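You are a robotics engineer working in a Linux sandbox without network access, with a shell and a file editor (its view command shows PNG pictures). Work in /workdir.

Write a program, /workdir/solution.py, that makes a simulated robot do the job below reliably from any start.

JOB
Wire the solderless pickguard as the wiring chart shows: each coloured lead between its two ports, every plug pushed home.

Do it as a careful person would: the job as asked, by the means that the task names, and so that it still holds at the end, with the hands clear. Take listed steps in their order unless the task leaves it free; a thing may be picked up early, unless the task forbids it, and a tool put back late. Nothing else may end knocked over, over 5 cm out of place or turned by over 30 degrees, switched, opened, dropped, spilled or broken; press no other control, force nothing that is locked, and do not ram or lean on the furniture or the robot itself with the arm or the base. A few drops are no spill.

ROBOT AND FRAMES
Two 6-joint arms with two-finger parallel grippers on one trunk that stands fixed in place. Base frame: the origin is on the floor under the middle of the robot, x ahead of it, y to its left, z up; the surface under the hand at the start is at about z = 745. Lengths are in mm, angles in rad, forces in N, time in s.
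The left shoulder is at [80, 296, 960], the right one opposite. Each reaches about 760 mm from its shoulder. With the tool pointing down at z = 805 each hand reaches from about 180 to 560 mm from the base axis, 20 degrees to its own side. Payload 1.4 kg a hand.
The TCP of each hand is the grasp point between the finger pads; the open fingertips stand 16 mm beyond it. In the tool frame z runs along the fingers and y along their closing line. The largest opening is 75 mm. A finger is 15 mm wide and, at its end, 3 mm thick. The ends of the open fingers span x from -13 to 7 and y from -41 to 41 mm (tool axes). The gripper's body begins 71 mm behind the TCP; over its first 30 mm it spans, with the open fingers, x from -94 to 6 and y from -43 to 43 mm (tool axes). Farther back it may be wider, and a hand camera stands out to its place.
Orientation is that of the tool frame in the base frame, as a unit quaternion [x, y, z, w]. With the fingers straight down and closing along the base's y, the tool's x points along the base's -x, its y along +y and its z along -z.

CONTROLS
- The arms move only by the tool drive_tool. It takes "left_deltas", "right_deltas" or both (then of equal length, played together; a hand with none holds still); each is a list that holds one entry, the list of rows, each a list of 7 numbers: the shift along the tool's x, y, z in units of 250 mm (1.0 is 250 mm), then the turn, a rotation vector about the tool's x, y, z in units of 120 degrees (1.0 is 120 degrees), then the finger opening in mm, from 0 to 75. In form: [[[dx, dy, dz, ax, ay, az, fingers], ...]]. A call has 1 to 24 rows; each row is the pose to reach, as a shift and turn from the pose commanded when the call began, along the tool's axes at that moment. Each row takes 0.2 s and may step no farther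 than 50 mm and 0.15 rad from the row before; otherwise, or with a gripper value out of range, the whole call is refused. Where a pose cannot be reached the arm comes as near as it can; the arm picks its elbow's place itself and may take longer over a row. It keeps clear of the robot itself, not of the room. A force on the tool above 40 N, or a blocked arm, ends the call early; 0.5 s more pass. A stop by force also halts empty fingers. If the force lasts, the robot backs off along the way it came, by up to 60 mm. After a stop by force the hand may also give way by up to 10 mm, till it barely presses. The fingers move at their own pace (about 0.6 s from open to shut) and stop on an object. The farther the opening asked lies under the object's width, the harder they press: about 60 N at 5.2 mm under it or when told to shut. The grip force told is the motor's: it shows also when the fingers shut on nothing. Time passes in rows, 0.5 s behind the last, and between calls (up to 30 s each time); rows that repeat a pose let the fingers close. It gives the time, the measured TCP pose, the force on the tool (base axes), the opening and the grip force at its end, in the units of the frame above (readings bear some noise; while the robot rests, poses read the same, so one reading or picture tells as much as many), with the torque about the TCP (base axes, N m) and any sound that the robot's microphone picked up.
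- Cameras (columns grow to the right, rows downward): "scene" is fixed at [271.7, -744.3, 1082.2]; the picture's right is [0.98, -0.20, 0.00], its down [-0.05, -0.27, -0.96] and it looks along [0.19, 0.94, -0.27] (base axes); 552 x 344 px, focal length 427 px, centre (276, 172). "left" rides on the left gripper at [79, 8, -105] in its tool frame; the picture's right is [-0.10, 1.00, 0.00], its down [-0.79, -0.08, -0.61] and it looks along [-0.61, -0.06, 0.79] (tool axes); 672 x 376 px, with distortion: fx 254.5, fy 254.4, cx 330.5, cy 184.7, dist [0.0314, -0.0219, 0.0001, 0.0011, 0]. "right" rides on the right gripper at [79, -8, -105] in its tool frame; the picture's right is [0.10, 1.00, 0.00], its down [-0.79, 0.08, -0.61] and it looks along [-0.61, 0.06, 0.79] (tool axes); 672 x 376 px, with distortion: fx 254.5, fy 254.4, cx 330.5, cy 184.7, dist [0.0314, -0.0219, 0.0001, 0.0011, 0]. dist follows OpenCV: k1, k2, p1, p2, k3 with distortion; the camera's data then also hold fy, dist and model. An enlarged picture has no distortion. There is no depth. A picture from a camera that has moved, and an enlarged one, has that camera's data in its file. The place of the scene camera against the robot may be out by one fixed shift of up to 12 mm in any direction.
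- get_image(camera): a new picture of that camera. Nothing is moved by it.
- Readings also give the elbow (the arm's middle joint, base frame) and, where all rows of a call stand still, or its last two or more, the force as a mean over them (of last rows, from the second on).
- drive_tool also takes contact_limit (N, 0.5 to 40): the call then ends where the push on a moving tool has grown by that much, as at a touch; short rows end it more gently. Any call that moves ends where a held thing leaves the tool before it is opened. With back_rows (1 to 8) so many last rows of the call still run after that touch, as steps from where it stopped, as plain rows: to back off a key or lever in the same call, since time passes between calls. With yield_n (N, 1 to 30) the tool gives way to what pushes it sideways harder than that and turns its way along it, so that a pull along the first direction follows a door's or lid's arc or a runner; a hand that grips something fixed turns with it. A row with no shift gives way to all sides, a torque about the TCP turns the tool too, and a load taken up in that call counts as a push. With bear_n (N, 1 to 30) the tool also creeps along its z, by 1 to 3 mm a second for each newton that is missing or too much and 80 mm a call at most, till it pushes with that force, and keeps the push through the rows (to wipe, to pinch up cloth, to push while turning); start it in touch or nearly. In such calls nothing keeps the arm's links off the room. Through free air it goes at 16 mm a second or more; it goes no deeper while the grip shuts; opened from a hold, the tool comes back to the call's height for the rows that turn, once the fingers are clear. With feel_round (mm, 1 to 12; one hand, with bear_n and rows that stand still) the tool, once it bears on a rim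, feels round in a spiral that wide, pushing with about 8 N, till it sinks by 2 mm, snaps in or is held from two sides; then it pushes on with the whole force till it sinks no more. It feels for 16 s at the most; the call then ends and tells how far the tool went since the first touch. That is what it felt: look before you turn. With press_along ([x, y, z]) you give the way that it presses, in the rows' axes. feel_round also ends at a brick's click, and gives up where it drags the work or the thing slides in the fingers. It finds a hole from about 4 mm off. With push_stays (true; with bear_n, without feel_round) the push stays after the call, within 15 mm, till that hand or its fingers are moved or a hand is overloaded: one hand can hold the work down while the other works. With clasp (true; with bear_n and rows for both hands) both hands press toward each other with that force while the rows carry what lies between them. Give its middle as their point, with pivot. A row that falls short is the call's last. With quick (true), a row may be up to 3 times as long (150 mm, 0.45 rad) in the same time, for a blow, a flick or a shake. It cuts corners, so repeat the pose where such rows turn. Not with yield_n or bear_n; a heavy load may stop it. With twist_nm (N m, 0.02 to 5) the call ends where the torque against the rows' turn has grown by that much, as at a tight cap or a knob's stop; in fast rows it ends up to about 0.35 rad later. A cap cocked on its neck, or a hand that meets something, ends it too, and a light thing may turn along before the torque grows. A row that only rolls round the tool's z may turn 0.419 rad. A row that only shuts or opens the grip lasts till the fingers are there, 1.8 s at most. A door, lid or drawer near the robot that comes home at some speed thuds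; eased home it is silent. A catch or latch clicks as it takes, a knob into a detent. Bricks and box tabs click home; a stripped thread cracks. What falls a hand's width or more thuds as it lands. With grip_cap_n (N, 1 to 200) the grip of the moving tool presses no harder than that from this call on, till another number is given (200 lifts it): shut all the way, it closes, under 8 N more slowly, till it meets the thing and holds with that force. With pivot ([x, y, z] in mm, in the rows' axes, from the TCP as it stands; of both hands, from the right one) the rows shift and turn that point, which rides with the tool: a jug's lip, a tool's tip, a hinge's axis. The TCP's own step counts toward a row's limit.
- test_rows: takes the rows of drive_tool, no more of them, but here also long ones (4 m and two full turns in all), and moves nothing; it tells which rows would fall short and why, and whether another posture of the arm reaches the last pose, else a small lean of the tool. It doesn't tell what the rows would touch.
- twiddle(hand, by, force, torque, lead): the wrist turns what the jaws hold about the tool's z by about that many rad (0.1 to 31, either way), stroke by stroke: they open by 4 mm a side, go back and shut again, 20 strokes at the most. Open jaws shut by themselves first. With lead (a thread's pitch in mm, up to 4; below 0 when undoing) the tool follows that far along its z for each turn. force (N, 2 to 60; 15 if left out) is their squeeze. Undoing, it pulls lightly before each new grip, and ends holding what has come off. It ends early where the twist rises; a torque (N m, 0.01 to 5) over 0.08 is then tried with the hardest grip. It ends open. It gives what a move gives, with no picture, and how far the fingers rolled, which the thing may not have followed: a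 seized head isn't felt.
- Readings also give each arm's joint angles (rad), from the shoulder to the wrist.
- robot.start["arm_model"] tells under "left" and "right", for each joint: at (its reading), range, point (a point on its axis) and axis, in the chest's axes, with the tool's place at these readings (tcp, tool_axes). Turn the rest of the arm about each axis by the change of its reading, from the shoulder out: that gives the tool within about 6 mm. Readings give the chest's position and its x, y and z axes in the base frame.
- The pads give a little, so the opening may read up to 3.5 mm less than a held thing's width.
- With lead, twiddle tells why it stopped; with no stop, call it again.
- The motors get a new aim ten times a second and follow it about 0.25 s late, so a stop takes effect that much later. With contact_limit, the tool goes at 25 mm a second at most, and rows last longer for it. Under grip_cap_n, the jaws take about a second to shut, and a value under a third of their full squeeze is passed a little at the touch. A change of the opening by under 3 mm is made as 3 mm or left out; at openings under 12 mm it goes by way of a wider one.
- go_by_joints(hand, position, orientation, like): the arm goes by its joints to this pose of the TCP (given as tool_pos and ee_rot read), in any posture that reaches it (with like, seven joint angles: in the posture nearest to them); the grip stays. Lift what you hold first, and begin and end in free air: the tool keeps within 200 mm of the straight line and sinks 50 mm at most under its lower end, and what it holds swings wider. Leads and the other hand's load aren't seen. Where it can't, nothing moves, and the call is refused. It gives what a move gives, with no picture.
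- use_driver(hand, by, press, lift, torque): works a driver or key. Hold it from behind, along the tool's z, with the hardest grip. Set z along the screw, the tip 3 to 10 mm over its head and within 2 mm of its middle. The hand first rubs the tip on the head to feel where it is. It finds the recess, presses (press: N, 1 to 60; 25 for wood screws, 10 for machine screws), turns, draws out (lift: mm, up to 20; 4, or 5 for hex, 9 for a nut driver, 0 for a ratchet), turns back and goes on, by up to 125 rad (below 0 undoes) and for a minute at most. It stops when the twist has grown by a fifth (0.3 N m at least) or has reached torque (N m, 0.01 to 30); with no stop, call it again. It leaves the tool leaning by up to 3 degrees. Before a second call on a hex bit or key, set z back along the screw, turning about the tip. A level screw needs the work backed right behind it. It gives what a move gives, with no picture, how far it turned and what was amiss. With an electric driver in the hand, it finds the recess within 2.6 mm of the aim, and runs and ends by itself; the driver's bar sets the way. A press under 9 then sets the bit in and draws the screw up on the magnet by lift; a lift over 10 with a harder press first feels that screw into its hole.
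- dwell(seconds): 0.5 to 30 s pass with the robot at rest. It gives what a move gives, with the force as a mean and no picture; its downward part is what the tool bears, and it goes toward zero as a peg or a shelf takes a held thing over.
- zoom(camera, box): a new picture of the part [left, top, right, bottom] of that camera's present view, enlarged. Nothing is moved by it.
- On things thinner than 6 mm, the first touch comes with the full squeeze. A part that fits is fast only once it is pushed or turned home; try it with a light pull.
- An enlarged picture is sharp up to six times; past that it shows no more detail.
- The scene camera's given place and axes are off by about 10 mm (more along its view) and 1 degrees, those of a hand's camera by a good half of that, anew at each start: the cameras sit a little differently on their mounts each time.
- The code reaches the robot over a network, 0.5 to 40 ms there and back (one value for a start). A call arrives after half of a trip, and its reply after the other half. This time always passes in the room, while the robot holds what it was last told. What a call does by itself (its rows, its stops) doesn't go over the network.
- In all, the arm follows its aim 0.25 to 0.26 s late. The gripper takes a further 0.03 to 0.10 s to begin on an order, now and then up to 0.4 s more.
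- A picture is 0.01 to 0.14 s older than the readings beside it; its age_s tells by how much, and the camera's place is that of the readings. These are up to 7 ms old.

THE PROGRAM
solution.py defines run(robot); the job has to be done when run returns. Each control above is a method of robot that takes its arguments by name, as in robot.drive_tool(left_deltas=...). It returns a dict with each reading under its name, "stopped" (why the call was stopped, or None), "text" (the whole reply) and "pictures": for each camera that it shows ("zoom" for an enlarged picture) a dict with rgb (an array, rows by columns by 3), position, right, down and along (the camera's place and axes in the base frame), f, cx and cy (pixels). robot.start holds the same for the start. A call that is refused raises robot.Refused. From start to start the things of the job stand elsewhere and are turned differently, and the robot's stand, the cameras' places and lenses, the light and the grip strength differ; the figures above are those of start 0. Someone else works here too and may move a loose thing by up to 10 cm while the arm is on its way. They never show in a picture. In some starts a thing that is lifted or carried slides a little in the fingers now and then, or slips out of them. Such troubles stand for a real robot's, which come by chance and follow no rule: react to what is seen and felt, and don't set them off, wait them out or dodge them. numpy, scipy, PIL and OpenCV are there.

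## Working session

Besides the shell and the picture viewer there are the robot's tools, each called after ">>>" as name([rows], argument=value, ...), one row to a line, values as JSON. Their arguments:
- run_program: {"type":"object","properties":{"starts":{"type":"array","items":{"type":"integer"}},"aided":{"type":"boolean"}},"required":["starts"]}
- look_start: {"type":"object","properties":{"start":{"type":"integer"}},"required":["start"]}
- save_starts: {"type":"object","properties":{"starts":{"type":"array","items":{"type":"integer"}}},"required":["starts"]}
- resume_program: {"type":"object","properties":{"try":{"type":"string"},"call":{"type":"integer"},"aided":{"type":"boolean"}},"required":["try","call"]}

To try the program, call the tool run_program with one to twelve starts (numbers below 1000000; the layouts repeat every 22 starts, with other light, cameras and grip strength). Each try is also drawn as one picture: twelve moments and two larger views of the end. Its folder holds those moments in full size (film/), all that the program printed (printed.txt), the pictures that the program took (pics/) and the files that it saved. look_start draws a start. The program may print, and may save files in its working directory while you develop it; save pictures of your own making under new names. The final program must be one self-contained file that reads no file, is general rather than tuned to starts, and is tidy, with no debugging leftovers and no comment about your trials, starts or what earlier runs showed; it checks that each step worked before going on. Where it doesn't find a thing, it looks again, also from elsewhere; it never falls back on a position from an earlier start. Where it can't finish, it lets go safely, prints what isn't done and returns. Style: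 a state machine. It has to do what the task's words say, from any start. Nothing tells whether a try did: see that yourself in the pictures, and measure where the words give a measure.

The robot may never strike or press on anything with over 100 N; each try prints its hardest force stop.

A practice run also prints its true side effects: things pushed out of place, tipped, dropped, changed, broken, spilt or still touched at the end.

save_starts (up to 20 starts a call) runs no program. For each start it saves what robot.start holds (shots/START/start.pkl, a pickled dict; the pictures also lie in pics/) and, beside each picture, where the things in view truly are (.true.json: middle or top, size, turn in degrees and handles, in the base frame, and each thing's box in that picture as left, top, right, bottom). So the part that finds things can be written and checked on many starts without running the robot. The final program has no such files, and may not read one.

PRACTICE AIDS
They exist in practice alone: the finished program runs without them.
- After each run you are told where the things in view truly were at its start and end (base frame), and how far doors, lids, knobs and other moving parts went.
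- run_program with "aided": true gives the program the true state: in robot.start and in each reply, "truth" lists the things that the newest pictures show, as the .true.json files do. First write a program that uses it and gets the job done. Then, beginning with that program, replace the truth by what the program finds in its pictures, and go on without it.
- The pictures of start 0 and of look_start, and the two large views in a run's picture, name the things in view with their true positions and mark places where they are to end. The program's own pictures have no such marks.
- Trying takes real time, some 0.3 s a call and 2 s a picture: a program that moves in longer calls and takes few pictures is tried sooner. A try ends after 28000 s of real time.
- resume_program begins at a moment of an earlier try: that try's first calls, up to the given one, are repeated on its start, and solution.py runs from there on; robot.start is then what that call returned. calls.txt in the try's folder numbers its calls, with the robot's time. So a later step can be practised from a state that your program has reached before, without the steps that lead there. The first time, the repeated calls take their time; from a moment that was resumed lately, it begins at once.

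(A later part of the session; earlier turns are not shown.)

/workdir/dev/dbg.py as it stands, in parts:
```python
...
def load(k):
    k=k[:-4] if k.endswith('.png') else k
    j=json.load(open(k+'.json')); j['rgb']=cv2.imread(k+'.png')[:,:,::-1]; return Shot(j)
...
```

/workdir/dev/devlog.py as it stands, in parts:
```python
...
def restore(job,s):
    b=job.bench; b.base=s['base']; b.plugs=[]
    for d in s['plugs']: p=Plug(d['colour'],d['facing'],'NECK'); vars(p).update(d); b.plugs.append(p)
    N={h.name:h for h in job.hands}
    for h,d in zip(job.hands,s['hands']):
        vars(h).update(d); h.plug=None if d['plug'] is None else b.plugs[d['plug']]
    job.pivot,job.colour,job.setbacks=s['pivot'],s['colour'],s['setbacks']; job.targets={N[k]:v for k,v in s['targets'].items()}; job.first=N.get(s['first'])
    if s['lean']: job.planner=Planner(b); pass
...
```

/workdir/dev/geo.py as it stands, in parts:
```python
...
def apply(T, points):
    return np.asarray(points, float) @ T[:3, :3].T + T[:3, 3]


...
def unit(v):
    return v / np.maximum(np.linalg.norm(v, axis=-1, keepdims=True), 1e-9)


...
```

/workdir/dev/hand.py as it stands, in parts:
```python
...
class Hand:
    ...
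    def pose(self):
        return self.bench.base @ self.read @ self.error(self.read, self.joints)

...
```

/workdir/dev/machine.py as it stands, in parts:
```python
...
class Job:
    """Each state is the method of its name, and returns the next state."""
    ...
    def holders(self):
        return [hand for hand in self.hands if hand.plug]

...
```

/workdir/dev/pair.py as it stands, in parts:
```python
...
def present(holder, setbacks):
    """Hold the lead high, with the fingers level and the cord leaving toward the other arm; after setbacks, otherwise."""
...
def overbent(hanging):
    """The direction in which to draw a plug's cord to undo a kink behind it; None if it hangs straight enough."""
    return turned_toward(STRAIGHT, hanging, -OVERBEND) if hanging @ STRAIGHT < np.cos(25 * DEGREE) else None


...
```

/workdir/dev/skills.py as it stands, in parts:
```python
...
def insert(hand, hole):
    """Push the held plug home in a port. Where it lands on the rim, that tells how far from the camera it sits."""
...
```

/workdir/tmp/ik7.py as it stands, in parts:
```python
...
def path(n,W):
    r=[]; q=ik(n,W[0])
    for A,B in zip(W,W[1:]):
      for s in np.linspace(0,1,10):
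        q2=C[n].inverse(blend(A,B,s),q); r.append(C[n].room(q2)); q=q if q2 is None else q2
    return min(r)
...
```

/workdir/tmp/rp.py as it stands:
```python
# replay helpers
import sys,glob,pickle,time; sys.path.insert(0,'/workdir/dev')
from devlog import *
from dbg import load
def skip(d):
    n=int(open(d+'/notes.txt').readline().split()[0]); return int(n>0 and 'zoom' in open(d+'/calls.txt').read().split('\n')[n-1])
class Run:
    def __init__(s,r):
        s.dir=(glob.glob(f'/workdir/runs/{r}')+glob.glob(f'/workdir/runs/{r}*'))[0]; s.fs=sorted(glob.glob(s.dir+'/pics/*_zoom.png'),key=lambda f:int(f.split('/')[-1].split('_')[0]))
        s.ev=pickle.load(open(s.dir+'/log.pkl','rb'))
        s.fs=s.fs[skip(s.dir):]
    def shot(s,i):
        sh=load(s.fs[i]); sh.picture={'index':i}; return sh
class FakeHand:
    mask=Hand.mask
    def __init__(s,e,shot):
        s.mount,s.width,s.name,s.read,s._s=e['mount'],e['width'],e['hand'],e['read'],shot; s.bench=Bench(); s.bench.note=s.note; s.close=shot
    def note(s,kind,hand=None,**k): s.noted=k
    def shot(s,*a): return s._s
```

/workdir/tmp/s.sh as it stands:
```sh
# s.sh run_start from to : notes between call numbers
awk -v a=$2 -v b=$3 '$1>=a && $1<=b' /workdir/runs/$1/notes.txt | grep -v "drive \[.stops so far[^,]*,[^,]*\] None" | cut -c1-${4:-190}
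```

View /workdir/tmp/m.png

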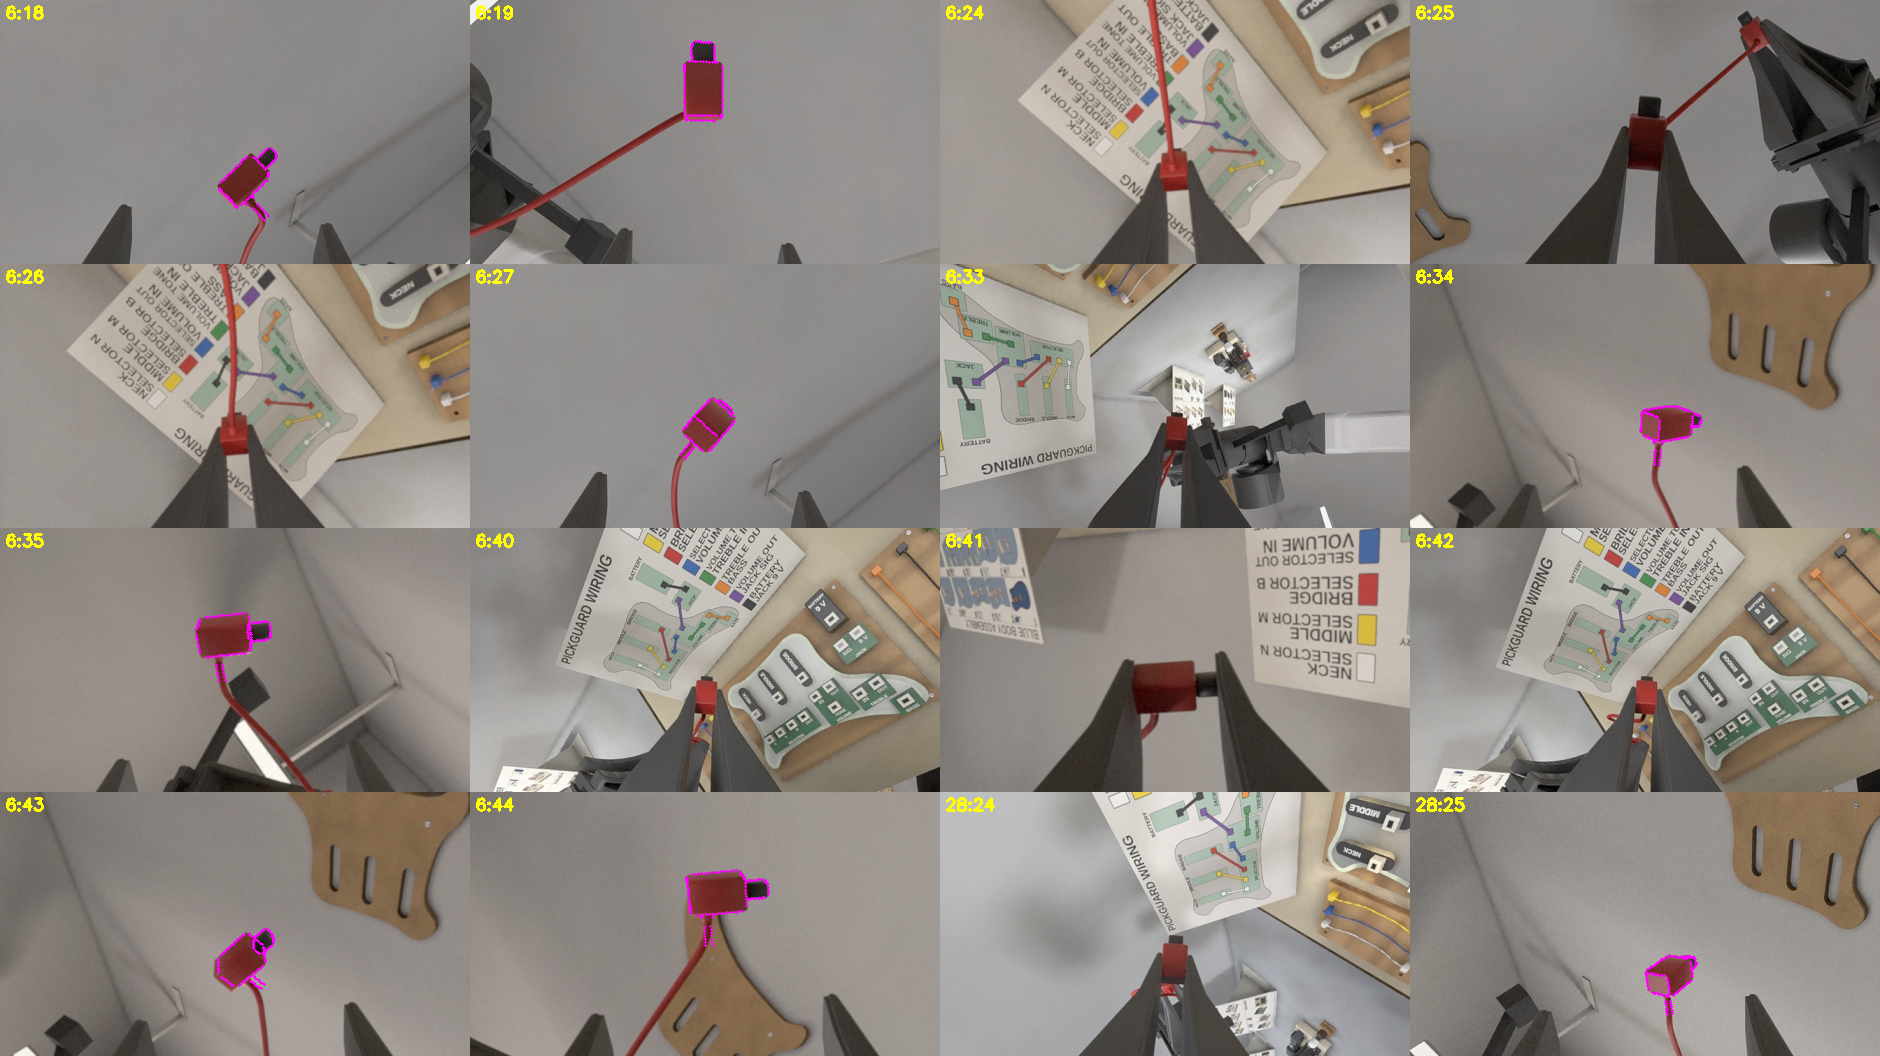

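```bash
cd /workdir/tmp; cat > tw.py <<'EOF'
import sys,pickle,glob; sys.path.insert(0,'/workdir/dev')
from devlog import *
class Rb: start=pickle.load(open('/workdir/shots/0/start.pkl','rb'))
def least(a,b): return Rot.align_vectors([b],[a])[0].as_matrix()
X=np.array([1.,0,0]);Z=UP
def top(R,d): return least(R[:,0],d)@R[:,2]
def sang(a,b,n): return np.degrees(np.arctan2(np.cross(a,b)@n,a@b))
for run in sys.argv[1:]:
    d=f'/workdir/runs/{run}'; ev=pickle.load(open(d+'/log.pkl','rb')); sn={n:pickle.loads(v) for n,v in pickle.load(open(d+'/snaps.pkl','rb')).items()}
    def job_at(n):
        j=Job(Rb); s=dict(sn[n][0]); s['lean']=None; restore(j,s); return j
    keys=sorted(sn)
    def hanging_info(e):
        n1=min(k for k in keys if k>e['n']); n0=max(k for k in keys if k<=e['n']); j=job_at(n0); H=j.holders[0]
        poses=[]; H.go=lambda p,**k:poses.append(p[-1]); present(H,j.setbacks[j.colour]); Rk=(poses[0]@H.hold)[:3,:3]; Rg=e['frame'][:3,:3]
        return f"hangs u={Rg[2].round(2)} twist {sang(top(Rk,-Z),top(Rg,Z),-Z):.0f} merit {e['merit']:.2f}"
    for n in keys:
        if sn[n][1]=='CATCH':
            e=next((e for e in ev if e['n']>n and e['kind']=='loose'),None)
            if e: print(run,n,'   ',hanging_info(e))
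        if sn[n][1]=='EXCHANGE':
            j=job_at(n); G=j.first; n1=min(k for k in keys if k>n); K=[h for h in job_at(n1).hands if h.name!=G.name][0]
            e=next((e for e in ev if e['n']>n and e['kind']=='release'),None)
            if not e: continue
            Fg=e['pose']@G.hold; Fk=K.pose@K.hold; al=unit(apply(Fg,BOOT)-apply(Fk,BOOT))
            print(run,n,'EXCH',G.name,'was',np.round(G.plug.hanging,2),'leaving',(-al@Fg[:3,:3]).round(2),'keeper',(al@Fk[:3,:3]).round(2),'twist %.0f'%sang(top(Fk[:3,:3],al),top(Fg[:3,:3],-al),al),'taut' if overbent(G.plug.hanging) is not None else '')
EOF
python tw.py 033_start6 033_start28 033_start35 033_start13; RUN=033 GAMMA=.7 python mo.py 4 0.7 1 35:26,30,31,35,37,39,40,42,43,45,46,52,53,61,62,65; /workdir/tmp/s.sh 033_start35 214 310 | grep "held\|sunk" | head -20
```

```text
033_start6 35     hangs u=[ 0.34 -0.75  0.56] twist -137 merit 1.17
033_start6 52 EXCH right was [ 0.44 -0.77  0.47] leaving [ 0.77  0.53 -0.35] keeper [ 0.99  0.02 -0.17] twist -39 taut
033_start6 74     hangs u=[ 0.88  0.44 -0.16] twist -86 merit 1.27
033_start6 87 EXCH left was [0.99 0.   0.17] leaving [ 0.77 -0.03 -0.64] keeper [ 0.86  0.   -0.51] twist -111 
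033_start6 93     hangs u=[ 0.92 -0.2  -0.34] twist 11 merit 1.23
033_start6 109 EXCH left was [ 0.92 -0.24 -0.32] leaving [ 0.61 -0.11  0.78] keeper [ 0.93 -0.   -0.36] twist -69 taut
033_start6 129     hangs u=[0.77 0.   0.64] twist -25 merit 1.07
033_start6 145 EXCH left was [ 0.78 -0.15  0.61] leaving [ 0.82 -0.21 -0.53] keeper [ 0.93  0.01 -0.37] twist -42 taut
033_start6 172     hangs u=[ 0.94 -0.31 -0.17] twist -28 merit 1.17
033_start6 189 EXCH left was [ 0.93 -0.24 -0.26] leaving [0.57 0.37 0.73] keeper [ 0.92 -0.02 -0.38] twist -120 taut
033_start6 214     hangs u=[0.61 0.18 0.77] twist -57 merit 0.96
033_start6 230 EXCH left was [0.62 0.19 0.76] leaving [ 0.7  -0.58 -0.42] keeper [ 0.93  0.01 -0.37] twist -40 taut
033_start6 255     hangs u=[ 0.83 -0.55 -0.1 ] twist -29 merit 1.29
033_start6 268 EXCH left was [ 0.85 -0.52 -0.09] leaving [0.51 0.51 0.7 ] keeper [ 0.93  0.01 -0.37] twist -124 taut
033_start6 292     hangs u=[0.69 0.23 0.69] twist -55 merit 0.92
033_start6 306 EXCH left was [0.64 0.25 0.73] leaving [ 0.67 -0.63 -0.4 ] keeper [ 0.93  0.03 -0.38] twist -40 taut
033_start28 37     hangs u=[ 0.6  -0.58  0.55] twist -129 merit 1.19
033_start28 51 EXCH left was [0.99 0.   0.17] leaving [ 0.76  0.02 -0.65] keeper [ 0.96  0.01 -0.29] twist -38 
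033_start28 57     hangs u=[ 0.97 -0.18 -0.19] twist 28 merit 1.11
033_start35 45     hangs u=[ 0.64  0.   -0.77] twist 60 merit 1.07
033_start35 54     hangs u=[ 0.76  0.08 -0.65] twist 66 merit 0.97
033_start35 63     hangs u=[ 0.61 -0.07 -0.79] twist -116 merit 1.15
033_start35 76 EXCH left was [ 0.53 -0.06 -0.85] leaving [0.51 0.47 0.72] keeper [ 0.94  0.   -0.35] twist 82 taut
033_start35 99     hangs u=[0.68 0.49 0.55] twist -64 merit 1.02
033_start35 109     hangs u=[0.66 0.44 0.6 ] twist 121 merit 0.94
033_start35 123 EXCH right was [0.99 0.   0.17] leaving [ 0.86  0.01 -0.51] keeper [ 0.96 -0.01 -0.29] twist 43 
033_start35 130     hangs u=[ 0.63  0.12 -0.77] twist -28 merit 1.09
033_start35 143 EXCH right was [ 0.61  0.17 -0.77] leaving [0.57 0.29 0.77] keeper [ 0.95 -0.01 -0.3 ] twist 77 taut
033_start35 160     hangs u=[0.56 0.83 0.04] twist -14 merit 0.98
033_start35 176 EXCH right was [0.74 0.34 0.58] leaving [ 0.89 -0.02 -0.46] keeper [ 0.95  0.   -0.32] twist 37 taut
033_start35 203     hangs u=[ 0.98  0.01 -0.21] twist 36 merit 1.06
033_start13 45     hangs u=[ 0.77  0.21 -0.61] twist 73 merit 1.04
033_start13 54     hangs u=[ 0.94  0.18 -0.28] twist 71 merit 0.92
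033_start13 70     hangs u=[ 0.62 -0.18 -0.76] twist -110 merit 1.13
033_start13 80     hangs u=[ 0.63 -0.03 -0.78] twist 70 merit 1.14
033_start13 90     hangs u=[ 0.82  0.01 -0.58] twist 75 merit 1.11
216 t450.3 r     held [ 0.91  0.   19.6 ] lean 11.4 a -0.5 t 0.0 score 3.57 [65]
227 t461.2 l     held [ 5.59  0.   20.57] lean 27.9 a 0.2 t -0.5 score 3.40 [71]
234 t471.8 l     held [ 5.53  0.   20.61] lean 27.4 a -0.0 t -0.5 score 2.94 [73]
234 t471.8 l      sunk nose=[ 1.62 -0.55 -2.43] F=[-2.9  1.3  6.9]
238 t475.1 l     held [ 6.53  0.11 18.79] lean 26.4 a 0.1 t -1.0 score 3.38 [75]
243 t481.4 l     held [ 6.46  0.11 18.82] lean 25.9 a -0.0 t -0.5 score 2.99 [77]
243 t481.4 l      sunk nose=[ 0.18 -0.25 -1.52] F=[-2.5 -0.1  7. ]
247 t484.7 l     held [ 7.32  0.18 17.74] lean 26.4 a 0.2 t 0.5 score 3.36 [79]
252 t491.2 l     held [ 7.17  0.18 17.72] lean 25.9 a -0.1 t -0.5 score 3.02 [81]
252 t491.2 l      sunk nose=[-0.87 -0.28 -0.78] F=[-3.4  1.7  7.1]
256 t494.5 l     held [ 7.79  0.22 17.17] lean 26.9 a 0.2 t 1.0 score 3.41 [83]
261 t501.1 l     held [ 7.58  0.22 17.18] lean 25.9 a -0.1 t -1.0 score 3.33 [85]
261 t501.1 l      sunk nose=[ 2.11 -0.28  0.74] F=[-3.5  0.8 12.9]
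265 t504.3 l     held [ 7.25  0.18 17.67] lean 26.4 a -0.1 t 0.5 score 3.32 [87]
270 t510.9 l     held [ 7.03  0.18 17.68] lean 25.4 a -0.1 t -1.0 score 2.91 [89]
270 t510.9 l      sunk nose=[-0.66 -0.09 -0.88] F=[-4.   2.5  7.2]
274 t514.4 l     held [ 7.7   0.22 17.05] lean 26.4 a 0.2 t 1.0 score 3.34 [91]
279 t520.9 l     held [ 7.7   0.22 17.05] lean 26.4 a -0.0 t 0.0 score 3.32 [93]
279 t520.9 l      sunk nose=[1.03 0.68 0.81] F=[-3.8  0.5 10.4]
283 t524.4 l     held [ 7.28  0.19 17.62] lean 26.4 a -0.1 t 0.0 score 3.33 [95]
```

View /workdir/tmp/m.png

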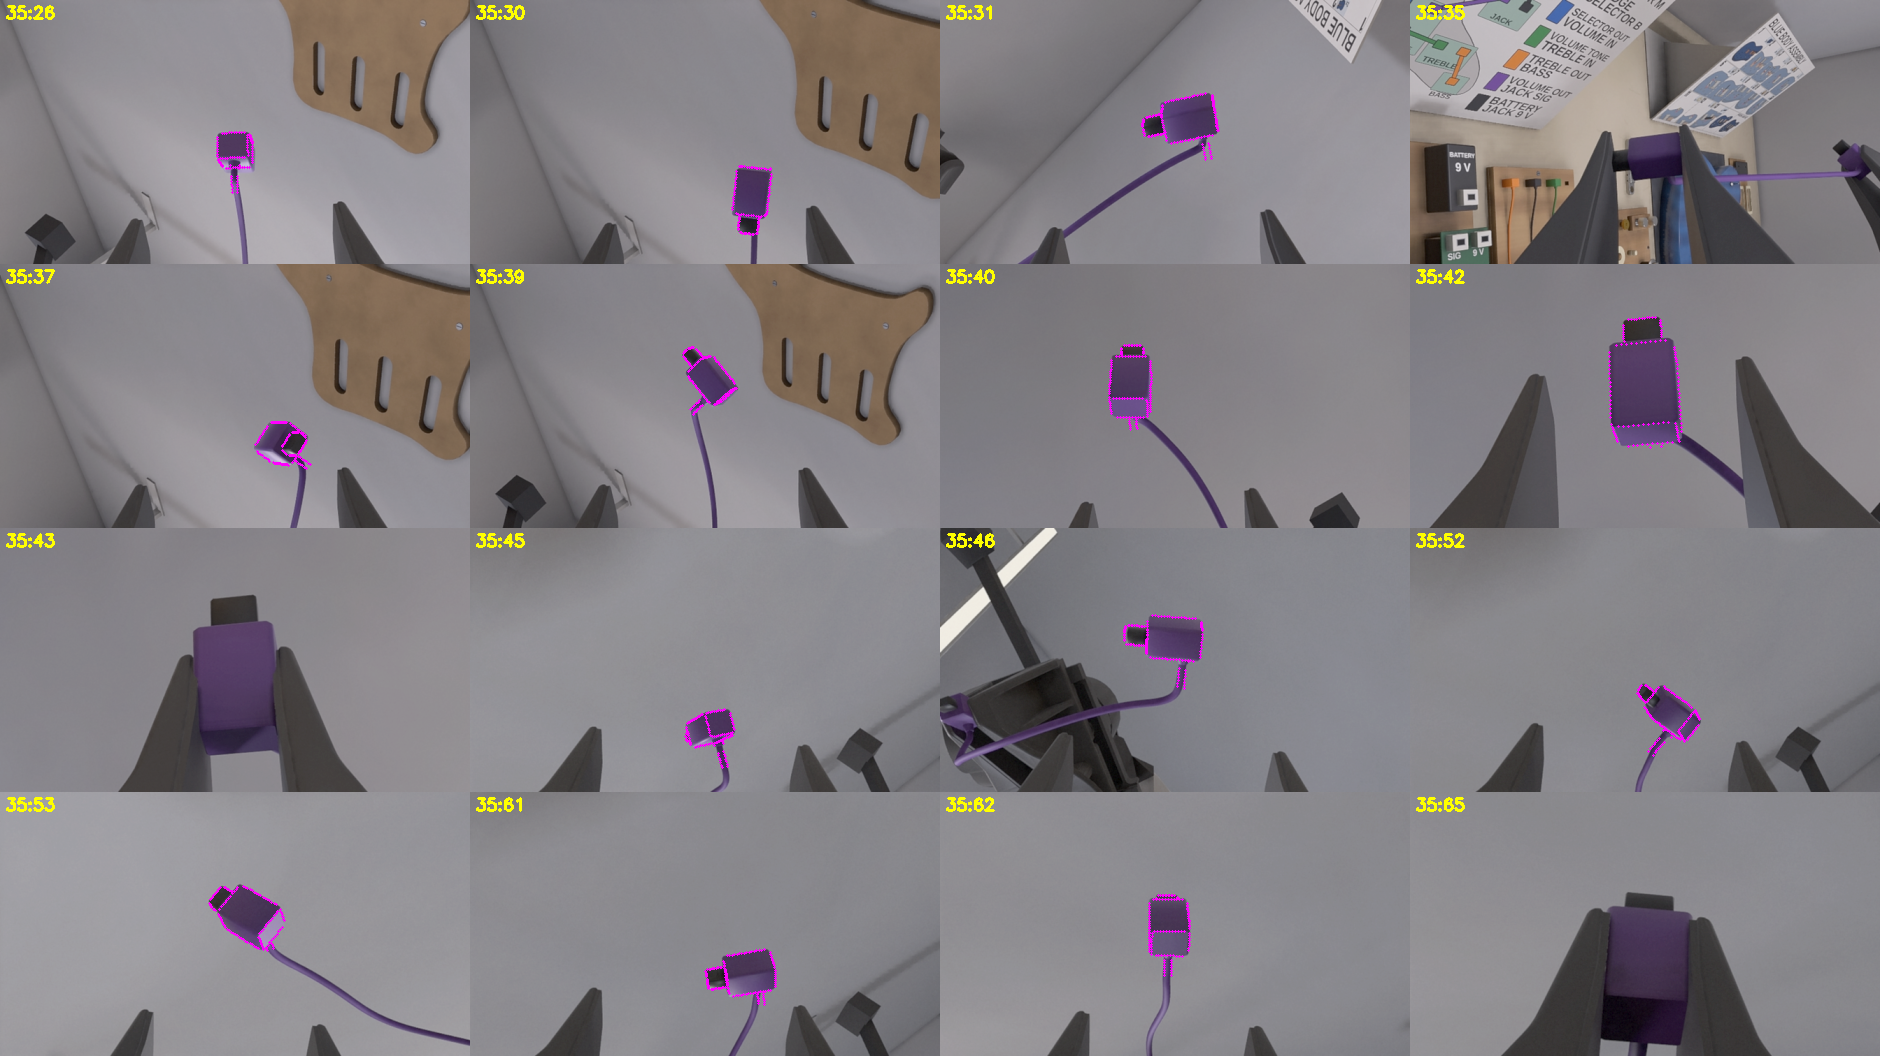

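```bash
cd /workdir/tmp; ./s.sh 033_start35 217 262 170; RUN=033 GAMMA=.7 python mo.py 3 0.95 0 35:70,71,73,75,77,81,83,85,93
```

```text
217 t453.0 ===== LOWER purple ['VOLUME OUT', 'JACK SIG'] real 672 cpu 145
219 t456.5 r   fix [ -20.87 -163.18  157.11] jump [ 1.06  0.45 -1.11] 0.3 deg share 0.86 1507 [66] w 10.8
220 t456.5 l   fix [-23.88 -44.69 153.86] jump [ 0.39  1.7  -0.44] 0.3 deg share 0.93 1354 [67] w 10.8
222 t457.9 l   fix [-26.58 -53.57 101.47] jump [-0.98 -0.2  -0.31] 0.4 deg share 0.85 1521 [68] w 10.8
222 t457.9 ===== SEAT purple ['VOLUME OUT', 'JACK SIG'] real 683 cpu 146
222 t457.9 l      carry tilt=0 stops=0 of=0
224 t459.2 l   fix [-26.24 -53.95  95.4 ] jump [-0.82 -1.12  0.02] 0.3 deg share 0.85 1506 [69] w 10.8
227 t461.2 l   fix [-24.18 -51.66  88.84] jump [-0.27 -0.27  0.47] 0.1 deg share 0.77 1702 [70, 71] w 10.8
227 t461.2 l     held [ 5.59  0.   20.57] lean 27.9 a 0.2 t -0.5 score 3.40 [71]
227 t461.2 l      line miss=[0.95 0.46 4.02] F=[-1.6 -0.4  0. ]
228 t463.6 l      line miss=[1.03 0.46 4.27]
229 t465.7 l      line miss=[-0.36  0.58  1.55]
231 t470.7 l      push depth=15 force=26.3 snapped=False
234 t471.8 l   fix [-23.33 -52.63  82.44] jump [-0.06  0.29  0.1 ] 0.2 deg share 0.74 1668 [72, 73] w 10.8
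234 t471.8 l     held [ 5.53  0.   20.61] lean 27.4 a -0.0 t -0.5 score 2.94 [73]
234 t471.8 l      sunk nose=[ 1.62 -0.55 -2.43] F=[-2.9  1.3  6.9]
238 t475.1 l   fix [-22.1  -52.35  87.47] jump [ 0.13  0.05 -0.2 ] 0.3 deg share 0.76 1691 [74, 75] w 10.8
238 t475.1 l     held [ 6.53  0.11 18.79] lean 26.4 a 0.1 t -1.0 score 3.38 [75]
238 t475.1 l      line miss=[ 0.74 -0.25  3.68] F=[-0.9 -0.5  0.9]
240 t480.3 l      push depth=15 force=25.8 snapped=False
243 t481.4 l   fix [-22.41 -52.44  82.32] jump [-0.1  -0.39  0.15] 0.2 deg share 0.75 1661 [76, 77] w 10.8
243 t481.4 l     held [ 6.46  0.11 18.82] lean 25.9 a -0.0 t -0.5 score 2.99 [77]
243 t481.4 l      sunk nose=[ 0.18 -0.25 -1.52] F=[-2.5 -0.1  7. ]
247 t484.7 l   fix [-20.91 -51.99  86.07] jump [ 0.1   0.45 -0.57] 0.1 deg share 0.76 1661 [78, 79] w 10.8
247 t484.7 l     held [ 7.32  0.18 17.74] lean 26.4 a 0.2 t 0.5 score 3.36 [79]
247 t484.7 l      line miss=[0.05 0.21 2.81] F=[-0.3  1.2  0.7]
249 t490.1 l      push depth=15 force=26.0 snapped=False
252 t491.2 l   fix [-22.36 -52.54  82.38] jump [-0.27 -0.47  0.93] 0.1 deg share 0.75 1659 [80, 81] w 10.8
252 t491.2 l     held [ 7.17  0.18 17.72] lean 25.9 a -0.1 t -0.5 score 3.02 [81]
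252 t491.2 l      sunk nose=[-0.87 -0.28 -0.78] F=[-3.4  1.7  7.1]
256 t494.5 l   fix [-19.28 -51.82  85.76] jump [ 0.35  0.33 -0.94] 0.2 deg share 0.76 1650 [82, 83] w 10.8
256 t494.5 l     held [ 7.79  0.22 17.17] lean 26.9 a 0.2 t 1.0 score 3.41 [83]
256 t494.5 l      line miss=[0.93 0.32 2.81] F=[ 1.2 -1.   1.1]
258 t500.0 l      push depth=15 force=27.1 snapped=False
261 t501.1 l   fix [-19.23 -52.64  83.58] jump [-0.12 -0.62  1.32] 0.2 deg share 0.75 1637 [84, 85] w 10.8
261 t501.1 l     held [ 7.58  0.22 17.18] lean 25.9 a -0.1 t -1.0 score 3.33 [85]
261 t501.1 l      sunk nose=[ 2.11 -0.28  0.74] F=[-3.5  0.8 12.9]
```

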